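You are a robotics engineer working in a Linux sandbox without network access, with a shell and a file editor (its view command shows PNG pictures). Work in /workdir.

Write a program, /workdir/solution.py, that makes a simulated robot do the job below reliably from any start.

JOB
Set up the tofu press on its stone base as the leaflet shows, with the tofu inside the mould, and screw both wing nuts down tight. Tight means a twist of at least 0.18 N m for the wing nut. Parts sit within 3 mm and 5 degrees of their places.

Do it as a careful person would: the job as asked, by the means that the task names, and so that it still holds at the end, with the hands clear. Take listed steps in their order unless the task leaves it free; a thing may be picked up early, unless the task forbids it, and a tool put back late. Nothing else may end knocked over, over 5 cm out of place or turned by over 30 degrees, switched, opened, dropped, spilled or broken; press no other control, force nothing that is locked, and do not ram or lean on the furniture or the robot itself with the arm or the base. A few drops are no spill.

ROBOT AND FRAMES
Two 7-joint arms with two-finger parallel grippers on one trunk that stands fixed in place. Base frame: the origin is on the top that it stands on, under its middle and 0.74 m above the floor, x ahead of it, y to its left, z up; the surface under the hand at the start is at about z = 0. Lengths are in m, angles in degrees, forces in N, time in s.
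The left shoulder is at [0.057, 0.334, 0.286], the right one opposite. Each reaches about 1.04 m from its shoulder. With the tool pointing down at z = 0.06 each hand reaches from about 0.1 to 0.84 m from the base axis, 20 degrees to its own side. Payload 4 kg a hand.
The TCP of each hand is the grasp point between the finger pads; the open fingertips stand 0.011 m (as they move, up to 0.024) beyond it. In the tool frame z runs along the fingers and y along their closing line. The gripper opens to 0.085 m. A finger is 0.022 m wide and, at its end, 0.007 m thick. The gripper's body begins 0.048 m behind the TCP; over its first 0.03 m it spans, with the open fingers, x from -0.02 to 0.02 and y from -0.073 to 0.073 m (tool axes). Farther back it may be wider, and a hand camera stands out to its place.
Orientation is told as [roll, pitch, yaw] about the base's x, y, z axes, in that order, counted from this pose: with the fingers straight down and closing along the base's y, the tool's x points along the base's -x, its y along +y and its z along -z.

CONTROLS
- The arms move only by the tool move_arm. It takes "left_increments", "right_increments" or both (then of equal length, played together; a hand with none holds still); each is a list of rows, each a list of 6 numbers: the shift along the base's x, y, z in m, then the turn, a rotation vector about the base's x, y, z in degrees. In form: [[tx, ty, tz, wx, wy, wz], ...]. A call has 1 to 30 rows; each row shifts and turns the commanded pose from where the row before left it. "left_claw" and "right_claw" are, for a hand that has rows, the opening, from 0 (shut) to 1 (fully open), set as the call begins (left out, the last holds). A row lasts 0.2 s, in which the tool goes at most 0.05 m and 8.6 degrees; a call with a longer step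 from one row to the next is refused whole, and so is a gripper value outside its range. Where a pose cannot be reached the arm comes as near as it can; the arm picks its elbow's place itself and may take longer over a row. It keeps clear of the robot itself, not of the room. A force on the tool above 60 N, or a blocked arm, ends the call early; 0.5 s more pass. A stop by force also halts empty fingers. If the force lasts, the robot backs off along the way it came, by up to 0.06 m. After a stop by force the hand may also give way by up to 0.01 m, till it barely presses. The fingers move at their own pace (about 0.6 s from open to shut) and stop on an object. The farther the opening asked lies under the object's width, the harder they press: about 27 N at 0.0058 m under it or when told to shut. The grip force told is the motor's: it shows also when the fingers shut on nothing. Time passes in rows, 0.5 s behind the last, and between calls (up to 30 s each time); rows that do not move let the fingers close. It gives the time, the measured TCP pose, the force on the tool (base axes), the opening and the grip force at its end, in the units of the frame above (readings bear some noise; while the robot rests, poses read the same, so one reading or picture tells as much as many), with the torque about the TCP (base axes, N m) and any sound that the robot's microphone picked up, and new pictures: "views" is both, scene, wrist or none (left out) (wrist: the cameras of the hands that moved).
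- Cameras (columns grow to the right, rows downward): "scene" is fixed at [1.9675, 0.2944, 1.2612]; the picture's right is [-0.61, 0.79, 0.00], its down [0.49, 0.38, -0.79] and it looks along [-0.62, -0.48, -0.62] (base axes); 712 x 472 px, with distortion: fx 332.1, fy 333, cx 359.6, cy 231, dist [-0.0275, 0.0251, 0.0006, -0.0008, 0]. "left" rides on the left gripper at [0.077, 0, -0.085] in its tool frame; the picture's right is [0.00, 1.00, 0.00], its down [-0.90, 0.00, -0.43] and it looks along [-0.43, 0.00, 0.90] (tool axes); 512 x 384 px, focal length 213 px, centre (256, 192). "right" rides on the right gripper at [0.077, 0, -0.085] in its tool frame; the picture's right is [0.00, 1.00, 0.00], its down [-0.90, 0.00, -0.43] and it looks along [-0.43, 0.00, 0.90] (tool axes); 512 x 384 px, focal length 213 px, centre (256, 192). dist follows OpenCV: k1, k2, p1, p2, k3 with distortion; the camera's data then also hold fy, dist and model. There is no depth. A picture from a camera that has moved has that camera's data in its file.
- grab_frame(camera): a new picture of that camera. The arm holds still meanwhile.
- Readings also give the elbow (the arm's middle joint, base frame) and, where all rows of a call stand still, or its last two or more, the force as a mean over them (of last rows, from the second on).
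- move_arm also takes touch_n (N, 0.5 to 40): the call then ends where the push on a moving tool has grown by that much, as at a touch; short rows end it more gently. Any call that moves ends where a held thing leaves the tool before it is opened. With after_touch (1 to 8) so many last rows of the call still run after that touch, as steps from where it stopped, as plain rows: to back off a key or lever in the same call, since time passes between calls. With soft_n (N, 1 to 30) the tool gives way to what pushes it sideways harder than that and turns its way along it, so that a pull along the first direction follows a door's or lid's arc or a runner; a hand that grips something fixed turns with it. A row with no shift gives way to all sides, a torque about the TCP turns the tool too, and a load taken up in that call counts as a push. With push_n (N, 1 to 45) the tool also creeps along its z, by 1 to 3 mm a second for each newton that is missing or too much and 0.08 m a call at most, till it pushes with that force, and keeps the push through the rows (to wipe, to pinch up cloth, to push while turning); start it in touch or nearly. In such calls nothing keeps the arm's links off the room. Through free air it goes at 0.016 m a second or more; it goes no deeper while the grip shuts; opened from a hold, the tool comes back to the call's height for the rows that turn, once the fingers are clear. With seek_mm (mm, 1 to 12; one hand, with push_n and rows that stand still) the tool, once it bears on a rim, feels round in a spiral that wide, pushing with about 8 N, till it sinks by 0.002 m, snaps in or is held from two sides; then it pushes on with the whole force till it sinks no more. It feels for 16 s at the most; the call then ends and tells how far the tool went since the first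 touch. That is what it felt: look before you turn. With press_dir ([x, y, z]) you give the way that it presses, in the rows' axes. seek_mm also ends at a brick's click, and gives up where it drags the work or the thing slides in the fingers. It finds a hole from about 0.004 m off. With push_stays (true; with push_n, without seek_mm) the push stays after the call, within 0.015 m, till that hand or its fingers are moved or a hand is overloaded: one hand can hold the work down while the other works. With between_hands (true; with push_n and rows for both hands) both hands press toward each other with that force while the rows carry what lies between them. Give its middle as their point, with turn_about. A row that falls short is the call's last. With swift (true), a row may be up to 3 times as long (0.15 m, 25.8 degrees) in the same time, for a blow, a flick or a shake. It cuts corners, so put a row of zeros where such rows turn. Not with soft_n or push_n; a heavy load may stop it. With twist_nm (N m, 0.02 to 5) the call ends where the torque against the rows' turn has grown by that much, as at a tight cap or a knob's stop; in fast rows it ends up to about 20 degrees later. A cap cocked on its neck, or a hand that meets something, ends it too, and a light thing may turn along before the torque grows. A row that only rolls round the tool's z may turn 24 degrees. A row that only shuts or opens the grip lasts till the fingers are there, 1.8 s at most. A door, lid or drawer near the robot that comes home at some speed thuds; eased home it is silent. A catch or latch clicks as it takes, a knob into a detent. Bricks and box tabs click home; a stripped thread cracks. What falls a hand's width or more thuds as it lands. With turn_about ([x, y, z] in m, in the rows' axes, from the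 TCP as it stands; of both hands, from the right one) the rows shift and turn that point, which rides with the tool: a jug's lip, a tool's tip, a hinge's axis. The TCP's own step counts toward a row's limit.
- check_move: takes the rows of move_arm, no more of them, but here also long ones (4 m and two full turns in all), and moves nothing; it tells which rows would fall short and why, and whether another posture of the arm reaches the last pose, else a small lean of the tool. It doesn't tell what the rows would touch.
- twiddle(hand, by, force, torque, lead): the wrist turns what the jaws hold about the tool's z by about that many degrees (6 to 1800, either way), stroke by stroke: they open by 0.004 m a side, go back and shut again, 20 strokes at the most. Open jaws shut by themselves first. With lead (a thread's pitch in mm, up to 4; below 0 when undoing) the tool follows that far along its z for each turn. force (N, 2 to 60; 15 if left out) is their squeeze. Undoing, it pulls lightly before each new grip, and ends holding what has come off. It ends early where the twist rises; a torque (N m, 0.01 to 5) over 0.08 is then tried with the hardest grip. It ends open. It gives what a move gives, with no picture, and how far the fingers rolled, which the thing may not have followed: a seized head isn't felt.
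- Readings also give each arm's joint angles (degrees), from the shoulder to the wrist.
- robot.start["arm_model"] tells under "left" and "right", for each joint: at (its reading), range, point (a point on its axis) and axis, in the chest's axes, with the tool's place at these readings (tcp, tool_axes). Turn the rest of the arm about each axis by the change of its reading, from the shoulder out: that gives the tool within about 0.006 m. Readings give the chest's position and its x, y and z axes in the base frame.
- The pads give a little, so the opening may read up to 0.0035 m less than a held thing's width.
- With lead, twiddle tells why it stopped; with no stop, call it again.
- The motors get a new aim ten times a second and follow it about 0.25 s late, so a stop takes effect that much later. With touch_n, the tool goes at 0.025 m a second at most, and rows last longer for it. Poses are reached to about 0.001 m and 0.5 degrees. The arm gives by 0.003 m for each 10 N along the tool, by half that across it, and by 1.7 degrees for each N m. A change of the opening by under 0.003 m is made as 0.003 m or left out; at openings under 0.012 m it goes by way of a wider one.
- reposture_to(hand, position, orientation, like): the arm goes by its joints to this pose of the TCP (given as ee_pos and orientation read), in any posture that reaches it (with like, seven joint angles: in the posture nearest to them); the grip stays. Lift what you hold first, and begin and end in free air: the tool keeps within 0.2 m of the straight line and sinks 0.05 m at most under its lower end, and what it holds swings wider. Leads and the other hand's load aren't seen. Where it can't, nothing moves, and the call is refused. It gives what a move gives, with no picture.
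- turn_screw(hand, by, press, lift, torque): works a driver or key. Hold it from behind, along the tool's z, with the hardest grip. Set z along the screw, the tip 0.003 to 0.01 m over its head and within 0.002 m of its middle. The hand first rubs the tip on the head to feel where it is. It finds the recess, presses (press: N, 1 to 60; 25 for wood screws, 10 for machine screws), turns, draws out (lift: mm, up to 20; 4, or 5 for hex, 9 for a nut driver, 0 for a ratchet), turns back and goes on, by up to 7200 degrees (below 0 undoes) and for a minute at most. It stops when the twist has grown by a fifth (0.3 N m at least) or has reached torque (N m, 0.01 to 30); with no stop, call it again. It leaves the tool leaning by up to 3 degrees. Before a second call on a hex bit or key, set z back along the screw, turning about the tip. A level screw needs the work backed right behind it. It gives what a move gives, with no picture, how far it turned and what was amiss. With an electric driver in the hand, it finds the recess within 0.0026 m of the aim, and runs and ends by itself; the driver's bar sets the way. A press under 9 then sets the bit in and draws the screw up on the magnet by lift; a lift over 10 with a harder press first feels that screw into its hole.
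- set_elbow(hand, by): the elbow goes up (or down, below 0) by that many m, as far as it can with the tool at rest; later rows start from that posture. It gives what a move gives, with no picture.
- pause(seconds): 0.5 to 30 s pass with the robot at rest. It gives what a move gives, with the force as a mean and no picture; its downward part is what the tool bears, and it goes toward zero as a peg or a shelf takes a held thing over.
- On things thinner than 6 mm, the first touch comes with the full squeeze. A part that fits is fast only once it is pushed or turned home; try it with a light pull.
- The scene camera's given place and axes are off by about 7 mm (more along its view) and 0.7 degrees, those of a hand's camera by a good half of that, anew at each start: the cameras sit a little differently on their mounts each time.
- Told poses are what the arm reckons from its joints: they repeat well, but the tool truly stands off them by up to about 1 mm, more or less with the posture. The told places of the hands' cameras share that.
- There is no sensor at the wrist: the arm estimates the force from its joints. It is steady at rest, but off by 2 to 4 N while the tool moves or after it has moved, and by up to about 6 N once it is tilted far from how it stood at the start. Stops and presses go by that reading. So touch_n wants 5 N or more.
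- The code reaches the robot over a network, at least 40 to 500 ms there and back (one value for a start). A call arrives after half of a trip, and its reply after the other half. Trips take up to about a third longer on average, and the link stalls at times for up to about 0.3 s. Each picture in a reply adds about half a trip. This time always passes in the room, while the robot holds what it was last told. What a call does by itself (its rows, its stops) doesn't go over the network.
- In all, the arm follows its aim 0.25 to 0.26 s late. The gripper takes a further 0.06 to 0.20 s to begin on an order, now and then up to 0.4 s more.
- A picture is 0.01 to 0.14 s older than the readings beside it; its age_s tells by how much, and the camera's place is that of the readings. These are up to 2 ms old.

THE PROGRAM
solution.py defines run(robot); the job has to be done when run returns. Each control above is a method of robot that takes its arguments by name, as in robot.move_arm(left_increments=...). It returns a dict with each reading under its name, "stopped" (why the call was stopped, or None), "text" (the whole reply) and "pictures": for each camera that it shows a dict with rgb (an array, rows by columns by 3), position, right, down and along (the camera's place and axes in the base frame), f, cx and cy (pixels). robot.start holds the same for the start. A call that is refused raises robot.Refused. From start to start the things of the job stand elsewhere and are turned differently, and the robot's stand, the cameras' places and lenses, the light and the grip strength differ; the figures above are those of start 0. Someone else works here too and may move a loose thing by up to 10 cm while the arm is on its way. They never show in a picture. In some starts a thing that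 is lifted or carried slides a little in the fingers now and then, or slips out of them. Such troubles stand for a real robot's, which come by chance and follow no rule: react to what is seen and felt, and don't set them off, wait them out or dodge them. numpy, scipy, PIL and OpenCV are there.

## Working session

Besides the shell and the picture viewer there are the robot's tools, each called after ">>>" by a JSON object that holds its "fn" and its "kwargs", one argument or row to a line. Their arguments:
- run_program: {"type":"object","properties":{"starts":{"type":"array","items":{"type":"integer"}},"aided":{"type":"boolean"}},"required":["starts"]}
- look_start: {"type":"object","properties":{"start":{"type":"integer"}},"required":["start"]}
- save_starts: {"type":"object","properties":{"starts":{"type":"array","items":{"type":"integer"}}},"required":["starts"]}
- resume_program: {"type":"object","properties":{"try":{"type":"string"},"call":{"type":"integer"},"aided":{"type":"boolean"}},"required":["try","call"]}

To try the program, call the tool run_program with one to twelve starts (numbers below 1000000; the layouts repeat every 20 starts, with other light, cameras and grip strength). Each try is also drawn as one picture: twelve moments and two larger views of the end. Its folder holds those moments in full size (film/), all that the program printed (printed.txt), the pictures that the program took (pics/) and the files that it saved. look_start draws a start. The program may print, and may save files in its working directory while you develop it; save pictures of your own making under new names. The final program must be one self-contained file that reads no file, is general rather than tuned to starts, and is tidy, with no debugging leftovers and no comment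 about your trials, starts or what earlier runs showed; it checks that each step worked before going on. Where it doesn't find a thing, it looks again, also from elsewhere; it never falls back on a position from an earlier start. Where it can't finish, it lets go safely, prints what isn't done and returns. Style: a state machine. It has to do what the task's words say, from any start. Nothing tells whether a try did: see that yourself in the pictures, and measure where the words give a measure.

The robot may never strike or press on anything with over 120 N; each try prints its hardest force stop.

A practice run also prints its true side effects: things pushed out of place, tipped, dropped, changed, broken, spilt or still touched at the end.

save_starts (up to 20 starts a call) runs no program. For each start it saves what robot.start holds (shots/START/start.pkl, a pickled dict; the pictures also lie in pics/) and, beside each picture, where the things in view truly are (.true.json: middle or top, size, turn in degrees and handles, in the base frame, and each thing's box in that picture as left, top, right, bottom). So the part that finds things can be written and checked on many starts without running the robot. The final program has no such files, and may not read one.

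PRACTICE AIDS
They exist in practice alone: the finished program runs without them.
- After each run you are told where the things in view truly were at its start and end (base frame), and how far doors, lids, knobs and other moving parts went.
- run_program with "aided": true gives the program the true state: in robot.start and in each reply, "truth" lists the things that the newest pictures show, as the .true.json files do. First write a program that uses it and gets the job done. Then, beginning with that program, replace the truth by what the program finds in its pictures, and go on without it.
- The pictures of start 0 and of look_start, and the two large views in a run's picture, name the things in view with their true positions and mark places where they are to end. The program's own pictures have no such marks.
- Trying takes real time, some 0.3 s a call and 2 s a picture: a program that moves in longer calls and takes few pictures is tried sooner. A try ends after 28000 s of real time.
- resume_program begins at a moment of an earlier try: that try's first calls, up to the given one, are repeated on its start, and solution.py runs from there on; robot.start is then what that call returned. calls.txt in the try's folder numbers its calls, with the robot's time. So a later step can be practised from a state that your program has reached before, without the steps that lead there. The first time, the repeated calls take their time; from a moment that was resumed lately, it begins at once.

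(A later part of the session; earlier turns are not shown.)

```bash
cd /workdir && sed -n 1700,2080p solution.py
```

```text
        if self.searches % 2 == 0:
            return self.look_around
        angles = np.array([(65, 22), (0, 36), (-65, 22)]) + (12 * (self.searches - 1), 0)
        views = self.arm.look_at(self.missed_at + 0.02 * Z, 0.32, angles)
        self.part = self.bench.find_stray(views, self.part.kind, self.missed_at, 0.14)
        return self.next_part if self.part else self.look_around

    def examine(self):
        """Takes a close look at the part from two sides, and from a third if it had to be searched for."""
        part, bench = self.part, self.bench
        bench.make_room(part)
        angles = [(50, 22)] + [(0, 38)] * bool(self.searches) + [(-50, 22)]
        views = self.arm.look_at(part.centre, 0.14 + 0.6 * part.shape.radius, angles)
        before = part.pose
        share = bench.locate(views, part)
        if share > SEEN - 0.02 * min(self.searches, 4) and colour_match(views, part, bench.things) > 0.45:
            return self.return_to_nut if self.is_ready_to_screw(views) else self.plan
        part.pose = before
        raise Lost("it is not where it was seen")

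    # ------------------------------------------------------------ states: fitting a part

    def plan(self):
        """Chooses how to take the part to its seat, with one hand or two. If it is hemmed in, its twin goes first."""
        near, far = self.arm, self.arm.partner
        planners = [near.fit_alone, far.fit_alone, near.fit_with_partner, far.fit_with_partner]
        twins = [part for part in self.bench.lying(self.part.kind) if part is not self.part and not self.shifts
                 and np.linalg.norm(part.centre - self.part.centre) < 2 * part.shape.radius]
        for planner in planners + [near.move_aside, far.move_aside] * (self.shifts < 4 and not twins):
            moves = planner(self.part)
            if moves:
                self.moves = [move._replace(goal=inverse(self.bench.base.pose) @ move.goal) for move in moves]
                self.use(self.move.arm)
                return self.pick
        if twins:
            self.part, self.shifts = twins[0], 1
            return self.next_part
        if self.part.failed_grips and self.part.kind != "wing nut":
            self.part.failed_grips = []
            return self.plan
        return self.nudge

    def nudge(self):
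        """Pushes a part that lies too near to something into the open."""
        self.shifts += 1
        if self.shifts > 8:
            raise Trouble("no grip is free")
        arm = self.arm
        start, end = arm.shove(self.part)
        arm.travel(shifted(start, 0.04 * Z), 0)
        if not arm.feel(start):
            arm.feel(end, touch=7)
            self.part.pose = shifted(self.part.pose, twist_between(start, arm.pose)[:3] * (0.7, 0.7, 0))
            arm.go(shifted(arm.pose, -4 * MM * unit(end[:3, 3] - start[:3, 3])))
        arm.go(shifted(arm.pose, 0.05 * Z), stride=0.015)
        self.part.failed_grips = []
        return self.examine

    def close_in(self, arm, grip, outward):
        """From 0.06 m off in the direction outward, looks at the part once more, goes to it and grips it."""
        part, giver = self.part, arm.partner
        scene = self.bench.things + [giver.body]
        part.failed_grips.append(grip)
        arm.travel(shifted(part.pose @ grip.hand, 0.06 * outward), grip.opening)
        view = arm.look()
        if giver.load:
            find_in_hand([view], part, giver.pose, scene)
        else:
            fit([view], [Body([part], (2, 2, 0.5), (0.3, 0.3, 2))], scene, view_play=RIGID)
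        share = evidence([view], part, scene)
        if share < SEEN - (0.22 if giver.load else 0.05):
            part.failed_grips = []
            raise Trouble("it is no longer where it was seen")
        goal = part.pose @ grip.hand
        arm.go(shifted(goal, 0.035 * outward), stride=0.015)
        for distance in (4 * MM, 0):
            if arm.feel(shifted(goal, distance * outward)) and gap(arm.pose, goal)[0] > 2.5 * MM:
                raise Trouble("the fingers met something")
        shut = max(grip.width - 14, 0)
        if part.kind == "tofu":
            arm.cradle(grip.width)
        else:
            arm.set_opening(shut)
        if arm.opening < shut + 2 and not giver.load:
            raise Lost("the fingers closed on nothing")
        if not self.is_gripping(arm, grip):
            raise Trouble("the fingers did not close on it")
        view = arm.look()
        astray = twist_between(np.eye(4), inverse(view.hand) @ goal) * (1, 0, 1, 0, 1, 0)
        arm.hold = twisted(np.eye(4), astray) @ inverse(grip.hand)
        part.pose = view.hand @ arm.hold
        if not giver.load and lies_elsewhere(view, part, scene):
            raise Trouble("it was moved as the fingers came")
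        arm.load, part.failed_grips = part, []
        self.attempts = self.searches = 0

    def pick(self):
        outward = way_out(self.part.pose @ self.move.grip.hand)
        self.close_in(self.arm, self.move.grip, outward)
        self.arm.go(shifted(self.arm.pose, 0.02 * outward), stride=0.006)
        return self.carry

    def is_gripping(self, arm, grip):
        if self.part.kind == "tofu":
            return 0 < grip.width - arm.opening < 20 and (arm.squeeze > 0.8 or arm.mean_squeeze() > 0.35)
        return abs(arm.opening - grip.width) < 4.5

    def follow_load(self):
        """Checks that the part is still in the fingers, and notes where the hand has brought it."""
        self.part.pose = self.arm.pose @ self.arm.hold
        if not self.is_gripping(self.arm, self.move.grip):
            raise Trouble("it slipped out of the fingers")

    def hand_for(self, height):
        """The hand's pose that brings the part so many mm above its goal."""
        return shifted(self.goal, height * MM * Z) @ inverse(self.arm.hold)

    def carry(self):
        height = {FIT: FITS[self.part.kind].gates[0] + 24, PUT_DOWN: 60, PASS_ON: 0}[self.move.purpose]
        self.follow_load()
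        self.arm.travel(self.hand_for(height))
        self.follow_load()
        if self.move.purpose == FIT:
            self.arm.partner.watch_over(self.arm.pose, self.hand_for(0), skip=2 * self.troubles)
            self.side_error = None
        return {FIT: self.lower, PUT_DOWN: self.put_down, PASS_ON: self.take_over}[self.move.purpose]

    def take_over(self):
        """The other hand grips the part that is held out to it, and the first lets go."""
        giver, (taker, grip, _, _) = self.arm, self.moves[1]
        self.close_in(taker, grip, -(self.part.pose @ grip.hand)[:3, 2])
        giver.set_opening(self.moves.pop(0).grip.opening)
        giver.load, self.arm = None, taker
        giver.draw_back(0.07)
        giver.park()
        return self.carry

    def watch(self):
        """Measures, from above and from the side, how the part sits in the hand and where the press is."""
        part, bench, arm = self.part, self.bench, self.arm
        views = top, side = arm.look(), arm.partner.look()
        self.follow_load()
        if part.kind == "tofu":
            part.shape = model_tofu(round(arm.opening))
        scene = bench.things + [arm.body]
        if self.side_error is None:
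            bench.nudge_press(top, scene)
            align(side, bench.press, scene)
            fit(views, [bench.press_body()], scene, (4, 3, 3, 2), (RIGID, LOOSE))
        else:
            side.error = self.side_error
        if not bench.shows_press(views, scene):
            raise Displaced("the press is no longer where it was seen")
        slid = find_in_hand(views, part, top.hand, scene)
        fit(views, [Body([part], 1, (1.5, 2, 2), axes=top.hand[:3, :3]), bench.press_body()], scene, (3, 2, 2),
            (RIGID, LOOSE))
        self.side_error = side.error
        change = twist_between(arm.hold, inverse(top.hand) @ part.pose)
        arm.hold = twisted(arm.hold, change * (1 if slid else 0.6))
        part.pose = top.hand @ arm.hold
        if max(evidence([view], part, scene) for view in views) < SEEN - 0.12:
            raise Trouble("it is not seen between the fingers")
        return misfit(part, self.goal)

    def lower(self):
        """Steers the part down by sight, in small steps wherever it is about to enter a close fit."""
        arm, (gates, play), stop = self.arm, FITS[self.part.kind], self.move.grip.stop
        aside, height = self.watch()
        hovers, unloaded = 0, arm.force[2]
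        while height > stop + 0.5:
            gate = max([gate for gate in gates if gate < height + 0.5], default=-9)
            if self.part.kind == "pressing board" and height < gates[0] - 2:
                self.aim_at_middle()
            lined_up = aside < play * (0.55 + 0.05 * hovers)
            if height - gate > 10:
                goal = self.hand_for(max(gate + 7, stop - 1.5))
            elif height - gate > 3.2 or (height > gate and not lined_up):
                goal = self.hand_for(max(height - 2.7, gate + 1.5))
                goal = twisted(goal, twist_between(goal, arm.pose) * (0.35, 0.35, 0, 0.35, 0.35, 0.35))
                hovers += height - gate < 3.2
            else:
                goal = shifted(arm.pose, min(gate - 2.5 - height, -2.5) * MM * Z)
            touch = 5 + min(2 * self.attempts, 6) * (height < gates[-1] - 3)
            touched = arm.feel(goal, touch)
            aside, height = self.watch()
            borne = arm.force[2] - unloaded
            if height < stop + 2 and (touched or borne > 4):
                break
            if touched or borne > touch + 1:
                return self.try_again
        return self.start_thread if self.part.kind == "wing nut" else self.release

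    def aim_at_middle(self):
        """Moves the goal to the middle of the base, so that the part draws a mould that sits off-centre along."""
        self.moves = [self.move._replace(goal=shifted(self.move.goal, self.move.goal[:3, 3] * (-1, -1, 0)))]

    def try_again(self):
        """By turns, lifts the part a little to line it up anew, and lets the hand feel round for the way in."""
        self.attempts += 1
        if self.attempts > 6:
            raise Trouble("it does not go home")
        if self.attempts % 2 or self.part.kind == "tofu":
            self.arm.go(shifted(self.arm.pose, 8 * MM * Z), stride=0.004)
        else:
            self.arm.play([[0.0] * 6] * 3, push_n=6, seek_mm=2.5, press_dir=[0, 0, -1])
        return self.lower

    def put_down(self):
        self.shifts += 1
        self.arm.feel(self.hand_for(-2), touch=5)
        self.part.pose = self.goal
        return self.release

    def start_thread(self):
        """Turns the nut onto its thread as far as the wrist goes, and lets go of it."""
        arm, nut = self.arm, self.part
        arm.partner.park()
        arm.turn_about_z(-STROKE_END - arm.wrist_strain(arm.pose), TIGHT + 0.1, about=nut.pose[:3, 3] - arm.pose[:3, 3])
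        nut.pose = flat_pose(*self.goal[:3, 3], heading((arm.pose @ arm.hold)[:3, 0]))
        arm.set_opening(NUT_SPAN + 12)
        arm.load = None
        self.strokes = 0
        view = arm.look()
        fit([view], [Body([nut], (0.7, 0.7, 2), (1, 1, 8))], self.bench.things, view_play=RIGID)
        if evidence([view], nut, self.bench.things) < SEEN - 0.12:
            raise Trouble("it does not stay on the stud")
        nut.pose = flat_pose(*self.goal[:3, 3], heading(nut.pose[:3, 0]))
        return self.screw

    def is_ready_to_screw(self, views):
        """Whether the part is a nut that sits on a stud, and has not been turned there in vain."""
        if self.part.kind == "wing nut" and self.part.pose[2, 3] > SHOULDER * MM:
            self.bench.check_press(views)
        has_sunk = self.part.pose[2, 3] < (BAR_TOP + 5) * MM
        return is_on_stud(self.part, self.bench.base) and (has_sunk or self.strokes <= self.STROKES)

    def return_to_nut(self):
        above = shifted(levelled(self.part.pose, BAR_TOP * MM), 0.065 * Z)
        self.arm.travel(pose(above[:3, 3], hand_rotation(self.arm.easy_yaw(above))), NUT_SPAN + 12)
        self.moves = [Move(self.arm, grips("wing nut")[0], None, FIT)]
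        self.strokes = 0
        return self.screw

    def screw(self):
        """Half a turn: the half-open fingers come in behind the wings and push them round like a fork."""
        arm, nut = self.arm, self.part
        self.strokes += 1
        if self.strokes > self.STROKES:
            raise Trouble("it does not get tight")
        place = pose((*nut.pose[:2, 3], (BAR_TOP + 6 + finger_reach(FORK)) * MM))
        easy = arm.easy_yaw(place)
        meeting = wrap(heading(nut.pose[:3, 0]) + 90 + FORK_ANGLE - easy - 25, 180) + 25
        arm.go(place @ pose(rotation=hand_rotation(easy + meeting + 25)), swing=8)
        arm.set_opening(FORK)
        if abs(arm.opening - FORK) > 4:
            raise Trouble("the fingers do not get in between its wings")
        tight = self.push_round()
        yaw = split_yaw(arm.pose[:3, :3])[0]
        nut.pose = flat_pose(*nut.pose[:2, 3], BAR_TOP * MM, yaw - FORK_ANGLE - 90)
        arm.go(place @ pose(rotation=hand_rotation(yaw + 25)))
        arm.set_opening(NUT_SPAN + 12)
        if not tight:
            return self.screw
        self.moves = [self.move._replace(goal=inverse(self.bench.base.pose) @ nut.pose)]
        return self.release

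    def push_round(self):
        """Turns to the stroke's end, in small steps while the nut resists. Returns whether it read as tight twice."""
        arm, slow_steps, proofs, unpried = self.arm, 0, 0, self.arm.opening
        for _ in range(120):
            rest = STROKE_END + arm.wrist_strain(arm.pose)
            if proofs == 2 or rest < 3:
                break
            if slow_steps:
                arm.play([[0, 0, 0, 0, 0, -2.0], [0.0] * 6, [0.0] * 6])
                proofs += arm.moment[2] >= TIGHT and arm.squeeze >= PRYING
                slow_steps -= 1
            elif arm.turn_about_z(-min(rest, 87), TIGHT + 0.05):
                slow_steps = 12
            if arm.squeeze > PRYING / 4 or arm.opening > unpried + 0.7:
                slow_steps = max(slow_steps, 12 if arm.squeeze > PRYING / 2 else 4)
            if np.hypot(*arm.force[:2]) > 8:
                raise Trouble("the fingers push it aside")
        return proofs == 2

    def release(self):
        arm = self.arm
        arm.set_opening(min(self.move.grip.opening, self.move.grip.width + 7))
        arm.load = None
        self.part.shape = model(self.part.kind)
        if self.move.purpose == FIT:
            self.placed = inverse(self.bench.base.pose) @ self.part.pose
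        arm.go(shifted(arm.pose, 0.055 * Z), stride=0.01)
        return self.next_part

    def inspect(self):
        """Checks from two sides that the part sits where it should."""
        part, bench, seat = self.part, self.bench, self.move.goal
        self.use(self.arm)
        part.pose = bench.base.pose @ self.placed
        views = self.arm.look_at(part.centre, 0.15 + 0.6 * part.shape.radius, ((-45, 22), (45, 22)))
        bench.check_press(views, [part])
        aside, height = misfit(part, bench.base.pose @ seat)
        self.placed = None
        if evidence(views, part, bench.things) < SEEN - 0.1 or aside > 2.5 or not -4.5 < height < 2.5:
            raise Trouble("it does not sit in its place")
        seen = inverse(bench.base.pose) @ part.pose
        part.pose = bench.base.pose @ levelled(seen, seat[2, 3])
        fit(views, [Body([part], (2, 2, 0.1), (0.05, 0.05, 2)), bench.press_body()], bench.things, reaches=(2, 2, 2))
        bench.loose.remove(part)
        bench.press.append(part)
        self.todo.pop(0)
        self.part, self.moves = None, []
        self.troubles = self.searches = self.shifts = 0
        return self.next_part

    # ------------------------------------------------------------ states: trouble, and the end

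    def recover(self):
        """Frees the empty hands, and chooses how to go on."""
        lost = isinstance(self.trouble, Lost)
        for arm in (self.arm.partner, self.arm):
            used = [move.grip for move in self.moves if move.arm is arm]
            if arm.load:
                self.part.pose = arm.pose @ arm.hold
                if not self.is_gripping(arm, used[0]):
                    arm.load, lost = None, True
                    self.part.shape = model(self.part.kind)
            if not arm.load and arm.opening < FULL_OPENING - 2:
                arm.set_opening(max([arm.opening] + [grip.opening for grip in used]))
                with suppress(Trouble):
                    arm.draw_back()
        if isinstance(self.trouble, Displaced):
            return self.find_press
        if self.arm.load:
            return self.start_over
        if self.placed is not None:
            self.arm = self.arm.partner
        return self.look_nearby if lost and self.troubles <= self.PATIENCE else self.next_part

    def start_over(self):
        """With the part still in the hand: brings it to its goal once more, or else puts it down."""
        arm = self.arm
        arm.partner.park()
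        with suppress(Trouble):
            arm.go(shifted(arm.pose, 0.02 * Z), stride=0.005)
        self.attempts += 4
        self.follow_load()
        if self.attempts > 7 or self.troubles > self.PATIENCE:
            arm.rise()
            arm.hold = inverse(self.move.grip.hand)
            self.follow_load()
            place = arm.spare_place(self.part, self.move.grip)
            if place is not None:
                self.moves = [self.move._replace(goal=inverse(self.bench.base.pose) @ place, purpose=PUT_DOWN)]
        return self.carry

    def find_press(self):
        """Looks for the press with a free hand, while the other keeps out of the way."""
        holder, seeker = self.arm, self.arm.partner
        seeker.park()
        holder.travel(holder.parking)
        views = seeker.look_at(self.bench.base.centre, 0.33, ((50, 20), (-50, 20)))
        if not self.bench.follow_press(views):
            raise Displaced("the press was not found")
        seeker.park()
        return self.carry if holder.load else self.next_part

    def finish(self):
        """Lets go of what a hand may still hold, takes both hands out of the way, and reports."""
        for arm in (self.arm, self.arm.partner):
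            for step in [arm.let_go] * bool(arm.load) + [arm.park]:
                with suppress(Trouble, ValueError, self.robot.Refused):
                    step()
        print(f"Not done: {', '.join(self.todo)}." if self.todo else "The press is set up and both nuts are tight.")


def run(robot):
    Job(robot).run()
```

```bash
cd /workdir && cp -r src dev/src_v10 && cp solution.py dev/solution_v10.py && grep -n "DBG\|dbg\|truth\|open(" solution.py; awk 'length>120' solution.py | wc -l; ls runs | tail -5; free -m
```

```text
0
056_start92
056_start93
056_start95
056_start96
056_start99
               total        used        free      shared  buff/cache   available
Mem:            3984         418        3239          13         622        3565
Swap:              0           0           0
```

>>> {"fn": "run_program", "kwargs": {
  "starts": [100,101,102,103,104,105]
}}

```text
start 100: the program ran to its end; ended at 1641 s after 956 calls; force stops 0; side effects: none; picture: runs/057_start100/film.png
truly, at the start (base frame, m): stone press base middle [0.471, 0.059, 0.076], turned -20.0 degrees; drain board middle [0.558, -0.219, 0.019], turned 88.0 degrees; block of tofu middle [0.444, -0.264, 0.023], turned 88.0 degrees; pressing board middle [0.363, -0.261, 0.024], turned 88.0 degrees; round pressure block middle [0.446, -0.144, 0.023], turned 88.0 degrees; press crossbar middle [0.474, 0.45, 0.02], turned -180.0 degrees; long mould board middle [0.489, 0.33, 0.035], turned 90.0 degrees; short mould board middle [0.589, 0.33, 0.035], turned 90.0 degrees; long mould board middle [0.439, 0.33, 0.035], turned 90.0 degrees; short mould board middle [0.539, 0.33, 0.035], turned 90.0 degrees; wing nut middle [0.378, -0.116, 0.014], turned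 25.0 degrees; wing nut middle [0.342, 0.364, 0.014], turned -170.0 degrees; tofu tray middle [0.478, -0.216, 0.007], turned 88.0 degrees; tofu press leaflet middle [0.184, -0.015, 0.133], turned 93.0 degrees; mould board tray middle [0.474, 0.365, 0.009], turned 90.0 degrees
truly, at the end (base frame, m): stone press base middle [0.471, 0.059, 0.076], turned -20.0 degrees; drain board middle [0.471, 0.059, 0.036], turned -20.0 degrees; pressing board middle [0.472, 0.058, 0.093], turned 160.0 degrees; round pressure block middle [0.472, 0.059, 0.102], turned 71.0 degrees; press crossbar middle [0.472, 0.058, 0.127], turned 159.0 degrees; long mould board middle [0.46, 0.027, 0.06], turned 160.0 degrees; short mould board middle [0.524, 0.04, 0.06], turned 70.0 degrees; long mould board middle [0.484, 0.091, 0.06], turned 160.0 degrees; short mould board middle [0.42, 0.078, 0.06], turned 69.0 degrees; wing nut middle [0.569, 0.023, 0.146], turned -34.0 degrees; wing nut middle [0.374, 0.095, 0.146], turned 161.0 degrees; mould board tray middle [0.474, 0.365, 0.009], turned 90.0 degrees; patchwork cloth middle [0.271, 0.633, 0.024], its own corners [[0.268, 0.645, 0.006], [0.3, 0.749, 0.006], [0.241, 0.596, 0.031], [0.302, 0.58, 0.014]], 15% lying open; flat bamboo basket middle [0.295, 0.645, 0.018], turned 90.0 degrees; tofu tray middle [0.478, -0.216, 0.007], turned 88.0 degrees
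pressing board: it is not where it was seen
The press is set up and both nuts are tight.

start 101: the program ran to its end; ended at 1628 s after 1022 calls; force stops 0; side effects: none; picture: runs/057_start101/film.png
truly, at the start (base frame, m): stone press base middle [0.501, 0.011, 0.076], turned 166.0 degrees; drain board middle [0.622, -0.267, 0.019], turned 93.0 degrees; block of tofu middle [0.513, -0.323, 0.023], turned 93.0 degrees; pressing board middle [0.432, -0.327, 0.024], turned 93.0 degrees; round pressure block middle [0.317, -0.356, 0.018], turned 30.0 degrees; press crossbar middle [0.525, 0.4, 0.02], turned -180.0 degrees; long mould board middle [0.54, 0.28, 0.035], turned 90.0 degrees; short mould board middle [0.64, 0.28, 0.035], turned 90.0 degrees; long mould board middle [0.49, 0.28, 0.035], turned 90.0 degrees; short mould board middle [0.59, 0.28, 0.035], turned 90.0 degrees; wing nut middle [0.413, -0.171, 0.014], turned 108.0 degrees; wing nut middle [0.442, 0.32, 0.014], turned 24.0 degrees; mould board tray middle [0.525, 0.315, 0.009], turned 90.0 degrees; tofu press leaflet middle [0.233, 0.017, 0.133], turned 91.0 degrees; tofu tray middle [0.542, -0.271, 0.007], turned 93.0 degrees
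truly, at the end (base frame, m): stone press base middle [0.502, 0.011, 0.076], turned 166.0 degrees; drain board middle [0.502, 0.011, 0.036], turned -14.0 degrees; block of tofu middle [0.502, 0.011, 0.056], turned 166.0 degrees; pressing board middle [0.502, 0.012, 0.093], turned 166.0 degrees; round pressure block middle [0.502, 0.012, 0.102], turned 8.0 degrees; press crossbar middle [0.502, 0.012, 0.127], turned 167.0 degrees; long mould board middle [0.509, 0.044, 0.06], turned 166.0 degrees; short mould board middle [0.448, 0.024, 0.06], turned 76.0 degrees; long mould board middle [0.494, -0.022, 0.06], turned 166.0 degrees; short mould board middle [0.555, -0.003, 0.06], turned 77.0 degrees; wing nut middle [0.401, 0.036, 0.146], turned 54.0 degrees; wing nut middle [0.603, -0.013, 0.146], turned -30.0 degrees; patchwork cloth middle [0.32, 0.583, 0.024], its own corners [[0.317, 0.595, 0.006], [0.35, 0.699, 0.006], [0.291, 0.547, 0.031], [0.352, 0.53, 0.014]], 15% lying open; flat bamboo basket middle [0.345, 0.595, 0.018], turned 90.0 degrees; mould board tray middle [0.525, 0.315, 0.009], turned 90.0 degrees; tofu tray middle [0.542, -0.271, 0.007], turned 93.0 degrees
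drain board: it was moved as the fingers came
The press is set up and both nuts are tight.

start 102: the program ran to its end; ended at 1823 s after 987 calls; force stops 0; side effects: none; picture: runs/057_start102/film.png
truly, at the start (base frame, m): stone press base middle [0.501, 0.053, 0.076], turned 171.0 degrees; drain board middle [0.579, -0.257, 0.019], turned 91.0 degrees; block of tofu middle [0.468, -0.309, 0.023], turned 91.0 degrees; pressing board middle [0.287, -0.287, 0.019], turned 132.0 degrees; round pressure block middle [0.479, -0.182, 0.023], turned 123.0 degrees; press crossbar middle [0.475, 0.45, 0.02], turned -180.0 degrees; long mould board middle [0.49, 0.33, 0.035], turned 90.0 degrees; short mould board middle [0.59, 0.33, 0.035], turned 90.0 degrees; long mould board middle [0.44, 0.33, 0.035], turned 90.0 degrees; short mould board middle [0.54, 0.33, 0.035], turned 90.0 degrees; wing nut middle [0.354, -0.16, 0.014], turned 177.0 degrees; wing nut middle [0.403, 0.335, 0.014], turned 67.0 degrees; tofu tray middle [0.499, -0.259, 0.007], turned 91.0 degrees; mould board tray middle [0.475, 0.365, 0.009], turned 90.0 degrees; tofu press leaflet middle [0.186, 0.041, 0.133], turned 91.0 degrees
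truly, at the end (base frame, m): stone press base middle [0.501, 0.053, 0.076], turned 171.0 degrees; drain board middle [0.501, 0.053, 0.036], turned -9.0 degrees; block of tofu middle [0.501, 0.053, 0.056], turned -9.0 degrees; pressing board middle [0.502, 0.053, 0.093], turned -9.0 degrees; round pressure block middle [0.502, 0.053, 0.102], turned 119.0 degrees; press crossbar middle [0.501, 0.053, 0.127], turned 171.0 degrees; long mould board middle [0.497, 0.018, 0.06], turned 171.0 degrees; short mould board middle [0.557, 0.043, 0.06], turned 80.0 degrees; long mould board middle [0.508, 0.085, 0.06], turned 171.0 degrees; short mould board middle [0.448, 0.06, 0.06], turned 81.0 degrees; wing nut middle [0.604, 0.036, 0.146], turned 151.0 degrees; wing nut middle [0.398, 0.07, 0.146], turned 33.0 degrees; mould board tray middle [0.475, 0.365, 0.009], turned 90.0 degrees; patchwork cloth middle [0.27, 0.633, 0.024], its own corners [[0.267, 0.645, 0.006], [0.3, 0.749, 0.006], [0.241, 0.596, 0.031], [0.301, 0.58, 0.014]], 15% lying open; flat bamboo basket middle [0.295, 0.645, 0.018], turned 90.0 degrees; tofu tray middle [0.499, -0.259, 0.007], turned 91.0 degrees
The press is set up and both nuts are tight.

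start 103: the program ran to its end; ended at 1703 s after 985 calls; force stops 0; side effects: none; picture: runs/057_start103/film.png
truly, at the start (base frame, m): stone press base middle [0.524, 0.03, 0.076], turned 96.0 degrees; drain board middle [0.606, -0.285, 0.019], turned 87.0 degrees; block of tofu middle [0.491, -0.329, 0.023], turned 87.0 degrees; pressing board middle [0.411, -0.325, 0.024], turned 87.0 degrees; round pressure block middle [0.502, -0.188, 0.023], turned -48.0 degrees; press crossbar middle [0.525, 0.4, 0.02], turned -180.0 degrees; long mould board middle [0.54, 0.28, 0.035], turned 90.0 degrees; short mould board middle [0.64, 0.28, 0.035], turned 90.0 degrees; long mould board middle [0.49, 0.28, 0.035], turned 90.0 degrees; short mould board middle [0.59, 0.28, 0.035], turned 90.0 degrees; wing nut middle [0.427, -0.223, 0.014], turned -101.0 degrees; wing nut middle [0.416, 0.238, 0.014], turned 10.0 degrees; tofu tray middle [0.526, -0.281, 0.007], turned 87.0 degrees; tofu press leaflet middle [0.24, 0.02, 0.133], turned 90.0 degrees; mould board tray middle [0.525, 0.315, 0.009], turned 90.0 degrees
truly, at the end (base frame, m): stone press base middle [0.524, 0.03, 0.076], turned 96.0 degrees; drain board middle [0.524, 0.03, 0.036], turned 96.0 degrees; pressing board middle [0.524, 0.03, 0.093], turned 96.0 degrees; round pressure block middle [0.524, 0.031, 0.102], turned -78.0 degrees; press crossbar middle [0.524, 0.029, 0.127], turned 96.0 degrees; long mould board middle [0.49, 0.026, 0.06], turned 97.0 degrees; short mould board middle [0.518, 0.084, 0.06], turned -173.0 degrees; long mould board middle [0.557, 0.034, 0.06], turned 97.0 degrees; short mould board middle [0.53, -0.025, 0.06], turned -173.0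 degrees; wing nut middle [0.512, 0.133, 0.146], turned -156.0 degrees; wing nut middle [0.535, -0.073, 0.146], turned -38.0 degrees; patchwork cloth middle [0.321, 0.583, 0.024], its own corners [[0.318, 0.595, 0.006], [0.35, 0.699, 0.006], [0.291, 0.546, 0.031], [0.352, 0.53, 0.014]], 15% lying open; flat bamboo basket middle [0.345, 0.595, 0.018], turned 90.0 degrees; mould board tray middle [0.525, 0.315, 0.009], turned 90.0 degrees; tofu tray middle [0.526, -0.281, 0.007], turned 87.0 degrees
long board: the left hand did not reach its goal (stopped in row 13 (left hand): the held thing left the tool; the commanded pose is now the measured one)
The press is set up and both nuts are tight.

start 104: the program ran to its end; ended at 1876 s after 991 calls; force stops 0; side effects: none; picture: runs/057_start104/film.png
truly, at the start (base frame, m): stone press base middle [0.513, -0.023, 0.076], turned 168.0 degrees; drain board middle [0.57, -0.319, 0.019], turned 92.0 degrees; block of tofu middle [0.459, -0.372, 0.023], turned 92.0 degrees; pressing board middle [0.378, -0.374, 0.024], turned 92.0 degrees; round pressure block middle [0.453, -0.252, 0.023], turned 92.0 degrees; press crossbar middle [0.475, 0.35, 0.02], turned -180.0 degrees; long mould board middle [0.49, 0.23, 0.035], turned 90.0 degrees; short mould board middle [0.59, 0.23, 0.035], turned 90.0 degrees; long mould board middle [0.44, 0.23, 0.035], turned 90.0 degrees; short mould board middle [0.54, 0.23, 0.035], turned 90.0 degrees; wing nut middle [0.258, -0.3, 0.009], turned -87.0 degrees; wing nut middle [0.34, 0.159, 0.014], turned 29.0 degrees; mould board tray middle [0.475, 0.265, 0.009], turned 90.0 degrees; tofu tray middle [0.49, -0.321, 0.007], turned 92.0 degrees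; tofu press leaflet middle [0.184, 0.001, 0.133], turned 93.0 degrees
truly, at the end (base frame, m): stone press base middle [0.513, -0.023, 0.076], turned 168.0 degrees; drain board middle [0.513, -0.023, 0.036], turned -13.0 degrees; pressing board middle [0.513, -0.022, 0.093], turned 168.0 degrees; round pressure block middle [0.514, -0.023, 0.102], turned 82.0 degrees; press crossbar middle [0.513, -0.023, 0.127], turned 168.0 degrees; long mould board middle [0.506, -0.057, 0.06], turned 168.0 degrees; short mould board middle [0.46, -0.013, 0.06], turned 78.0 degrees; long mould board middle [0.521, 0.009, 0.06], turned 168.0 degrees; short mould board middle [0.567, -0.035, 0.06], turned 77.0 degrees; wing nut middle [0.411, -0.001, 0.146], turned -134.0 degrees; wing nut middle [0.615, -0.045, 0.146], turned 9.0 degrees; patchwork cloth middle [0.271, 0.533, 0.024], its own corners [[0.268, 0.545, 0.006], [0.3, 0.649, 0.006], [0.241, 0.496, 0.031], [0.302, 0.48, 0.014]], 15% lying open; flat bamboo basket middle [0.295, 0.545, 0.018], turned 90.0 degrees; tofu tray middle [0.49, -0.321, 0.007], turned 92.0 degrees; mould board tray middle [0.475, 0.265, 0.009], turned 90.0 degrees
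drain board: the fingers met something
The press is set up and both nuts are tight.

start 105: the program ran to its end; ended at 1672 s after 949 calls; force stops 0; side effects: none; picture: runs/057_start105/film.png
truly, at the start (base frame, m): stone press base middle [0.512, 0.013, 0.076], turned -166.0 degrees; drain board middle [0.603, -0.258, 0.019], turned 102.0 degrees; block of tofu middle [0.504, -0.331, 0.023], turned 102.0 degrees; pressing board middle [0.296, -0.265, 0.019], turned -168.0 degrees; round pressure block middle [0.476, -0.214, 0.023], turned 102.0 degrees; press crossbar middle [0.525, 0.4, 0.02], turned -180.0 degrees; long mould board middle [0.54, 0.28, 0.035], turned 90.0 degrees; short mould board middle [0.64, 0.28, 0.035], turned 90.0 degrees; long mould board middle [0.49, 0.28, 0.035], turned 90.0 degrees; short mould board middle [0.59, 0.28, 0.035], turned 90.0 degrees; wing nut middle [0.407, -0.197, 0.014], turned 117.0 degrees; wing nut middle [0.298, 0.286, 0.009], turned 40.0 degrees; tofu press leaflet middle [0.24, 0.02, 0.133], turned 90.0 degrees; mould board tray middle [0.525, 0.315, 0.009], turned 90.0 degrees; tofu tray middle [0.525, -0.275, 0.007], turned 102.0 degrees; patchwork cloth middle [0.321, 0.583, 0.024], its own corners [[0.318, 0.595, 0.006], [0.35, 0.699, 0.006], [0.291, 0.546, 0.031], [0.352, 0.53, 0.014]], 15% lying open
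truly, at the end (base frame, m): stone press base middle [0.512, 0.013, 0.076], turned -166.0 degrees; drain board middle [0.512, 0.013, 0.036], turned -166.0 degrees; pressing board middle [0.512, 0.013, 0.093], turned -166.0 degrees; round pressure block middle [0.512, 0.013, 0.102], turned 112.0 degrees; press crossbar middle [0.512, 0.013, 0.127], turned -166.0 degrees; long mould board middle [0.504, 0.045, 0.06], turned -166.0 degrees; short mould board middle [0.565, 0.025, 0.06], turned 104.0 degrees; long mould board middle [0.52, -0.021, 0.06], turned -166.0 degrees; short mould board middle [0.458, -0.002, 0.06], turned 104.0 degrees; wing nut middle [0.613, 0.037, 0.146], turned 88.0 degrees; wing nut middle [0.411, -0.012, 0.146], turned -3.0 degrees; patchwork cloth middle [0.321, 0.583, 0.024], its own corners [[0.318, 0.595, 0.006], [0.35, 0.699, 0.006], [0.291, 0.546, 0.031], [0.352, 0.53, 0.014]], 15% lying open; flat bamboo basket middle [0.345, 0.595, 0.018], turned 90.0 degrees; mould board tray middle [0.525, 0.315, 0.009], turned 90.0 degrees; tofu tray middle [0.525, -0.275, 0.007], turned 102.0 degrees
The press is set up and both nuts are tight.
```

View /workdir/runs/057_start100/film.png

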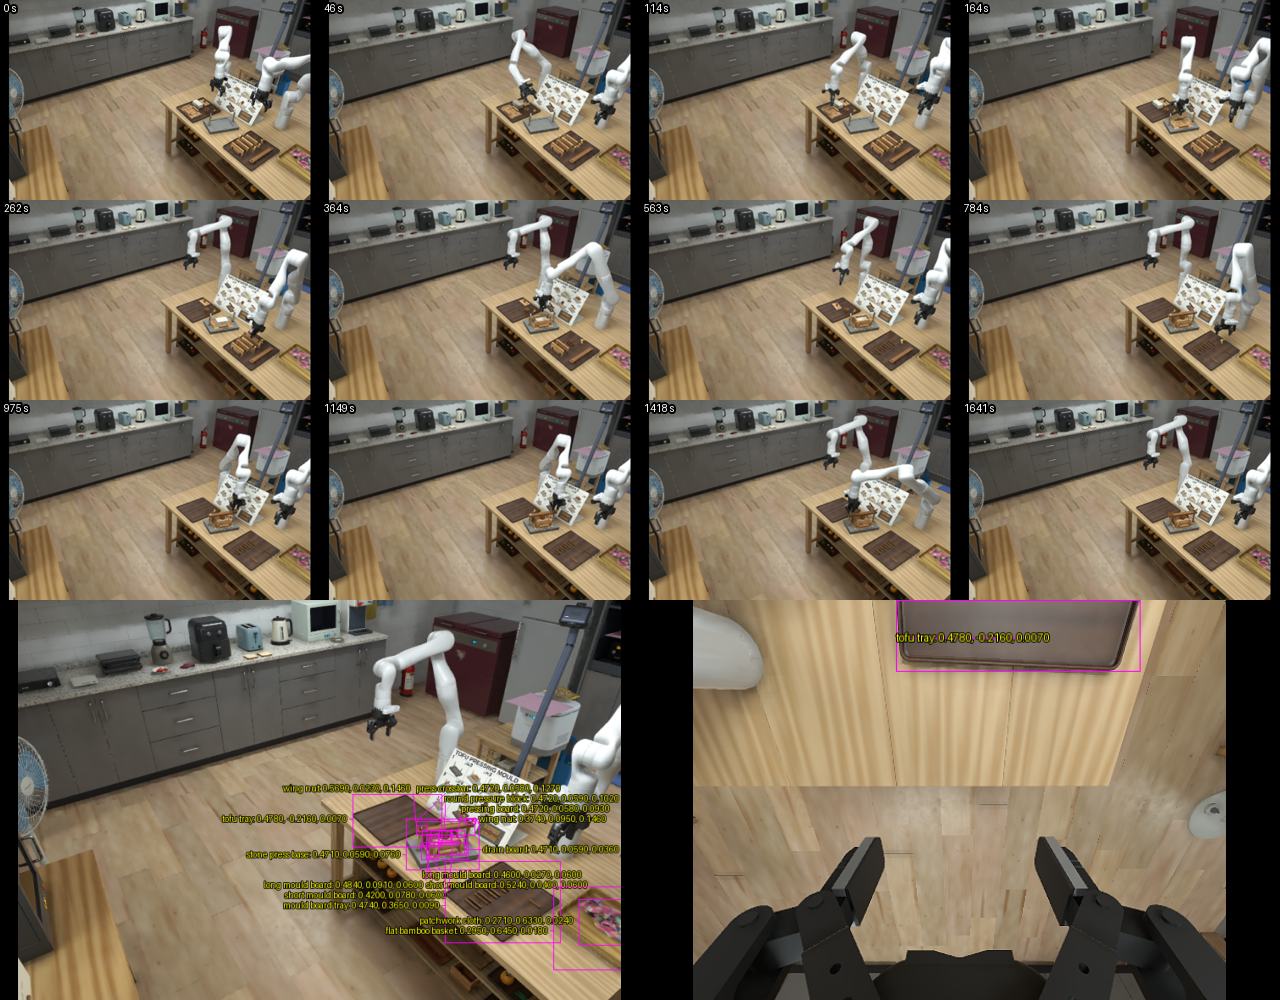

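```bash
cd /workdir && ls runs/057_start100 runs/057_start100/film; cat dev/t12.py; tail -30 runs/057_start100/calls.txt | cut -c1-250
```

```text
runs/057_start100:
calls.txt
film
film.png
pics
printed.txt
solution.py

runs/057_start100/film:
00_0s.png
01_46s.png
02_114s.png
03_164s.png
04_262s.png
05_364s.png
06_563s.png
07_784s.png
08_975s.png
09_1149s.png
10_1418s.png
11_1641s.png
import sys,glob,pickle,numpy as np
np.set_printoptions(precision=1,suppress=True,linewidth=200)
first=True
for pat in sys.argv[1:]:
  for d in sorted(glob.glob(f'/workdir/runs/{pat}_*')):
    try: P,R=pickle.load(open(d+'/log.pkl','rb'))
    except Exception: continue
    ns=sorted(P); last={}
    for n in ns:
        T=P[n][2] or []
        b=[t for t in T if t['name']=='stone press base']
        if not b: continue
        b=b[0]
        if first: print(b); first=False
        a=np.radians(b['turn'] if 'turn' in b else b['yaw']); c,s=np.cos(a),np.sin(a)
        L={}
        for t in T:
            r=(np.array(t['centre'])-b['centre'])*1000
            if t is not b and np.hypot(*r[:2])<110 and 'tray' not in t['name']: L.setdefault(t['name'],[]).append(np.array([c*r[0]+s*r[1],-s*r[0]+c*r[1]]))
        for k,v in L.items():
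            if 'mould' in k and len(v)<2 or 'nut' in k: continue
            last[k]=np.mean(v,0)
    print(d[-11:],' '.join('%s%s'%(k.split()[-1 if 'tofu' in k or 'cross' in k or 'round' in k else 0][:5],last[k]) for k in ('drain board','block of tofu','long mould board','short mould board','pressing board','round pressure block') if k in last))
927 1564.6 s move_arm
928 1571.6 s move_arm
929 1574.4 s move_arm
930 1575.8 s move_arm
931 1576.9 s move_arm
932 1582.1 s move_arm
933 1583.2 s move_arm
934 1589.8 s move_arm
935 1596.4 s move_arm
936 1599.2 s move_arm
937 1600.5 s move_arm
938 1601.7 s move_arm
939 1606.9 s move_arm
940 1607.9 s move_arm
941 1614.5 s move_arm
942 1620.2 s move_arm
943 1621.9 s move_arm
944 1622.9 s move_arm
945 1624.3 s move_arm
946 1625.5 s move_arm
947 1626.4 s move_arm
948 1628.2 s move_arm
949 1628.3 s check_move
950 1631.8 s move_arm
951 1631.9 s grab_frame
952 1632.1 s check_move
953 1635.7 s move_arm
954 1635.7 s grab_frame
955 1636.5 s check_move
956 1640.6 s move_arm
```

```bash
cd /workdir && cat > dev/lastpics.py <<'E'
import sys,glob,cv2,numpy as np
ims=[]
for pat in sys.argv[1:]:
  for d in sorted(glob.glob(f'/workdir/runs/{pat}_*')):
    p=sorted(glob.glob(d+'/pics/*.png'),key=lambda s:int(s.split('/')[-1].split('_')[0]))[-1]
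    im=cv2.imread(p); cv2.putText(im,d.split('_')[-1],(5,20),0,0.7,(0,255,255),2); ims.append(im)
while len(ims)%3: ims.append(np.zeros_like(ims[0]))
cv2.imwrite('/workdir/v/last.png',np.vstack([np.hstack(ims[i:i+3]) for i in range(0,len(ims),3)]))
E
python dev/lastpics.py 057; cat runs/057_start103/printed.txt
```

```text
long board: the left hand did not reach its goal (stopped in row 13 (left hand): the held thing left the tool; the commanded pose is now the measured one)
The press is set up and both nuts are tight.
```

View /workdir/v/last.png

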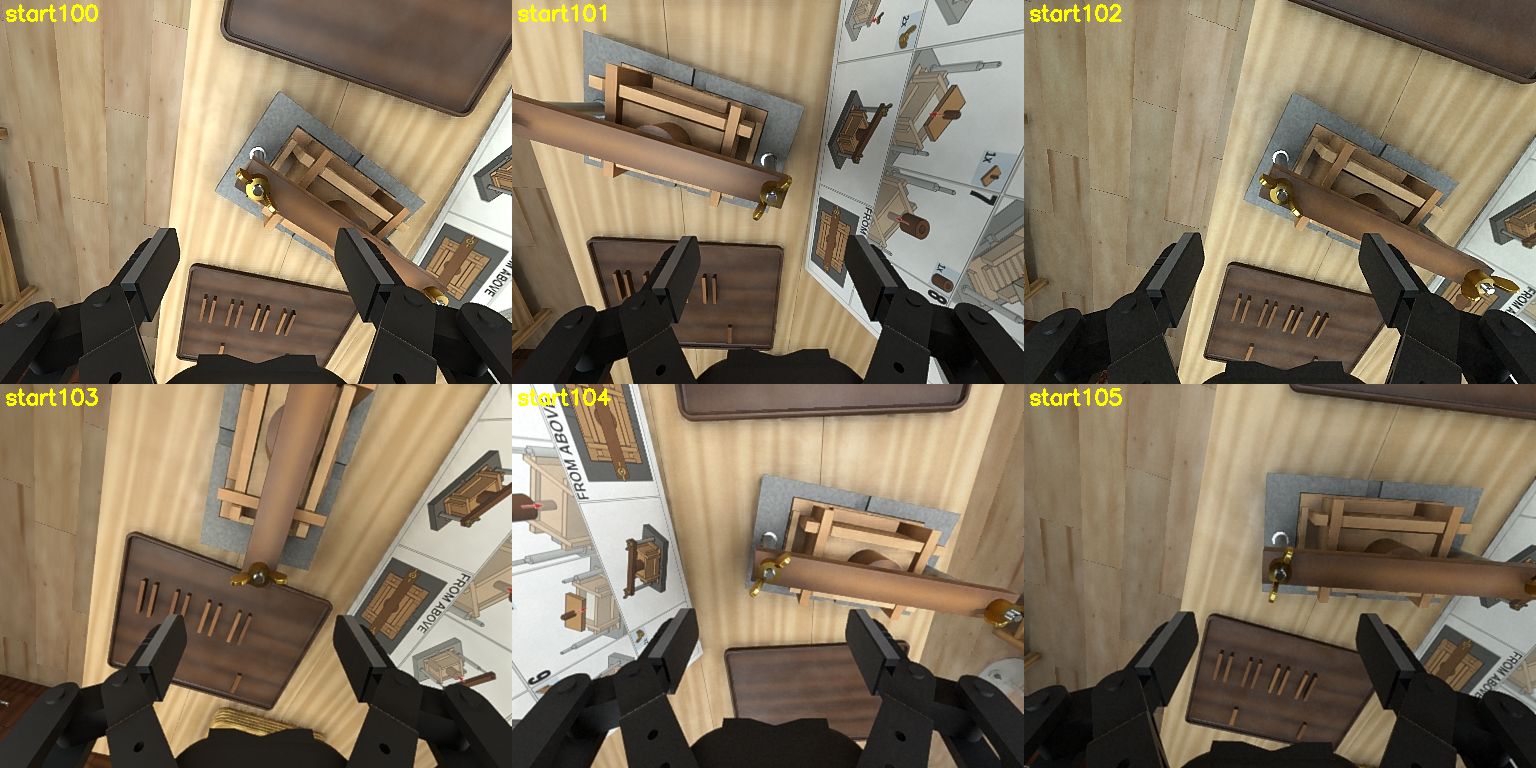

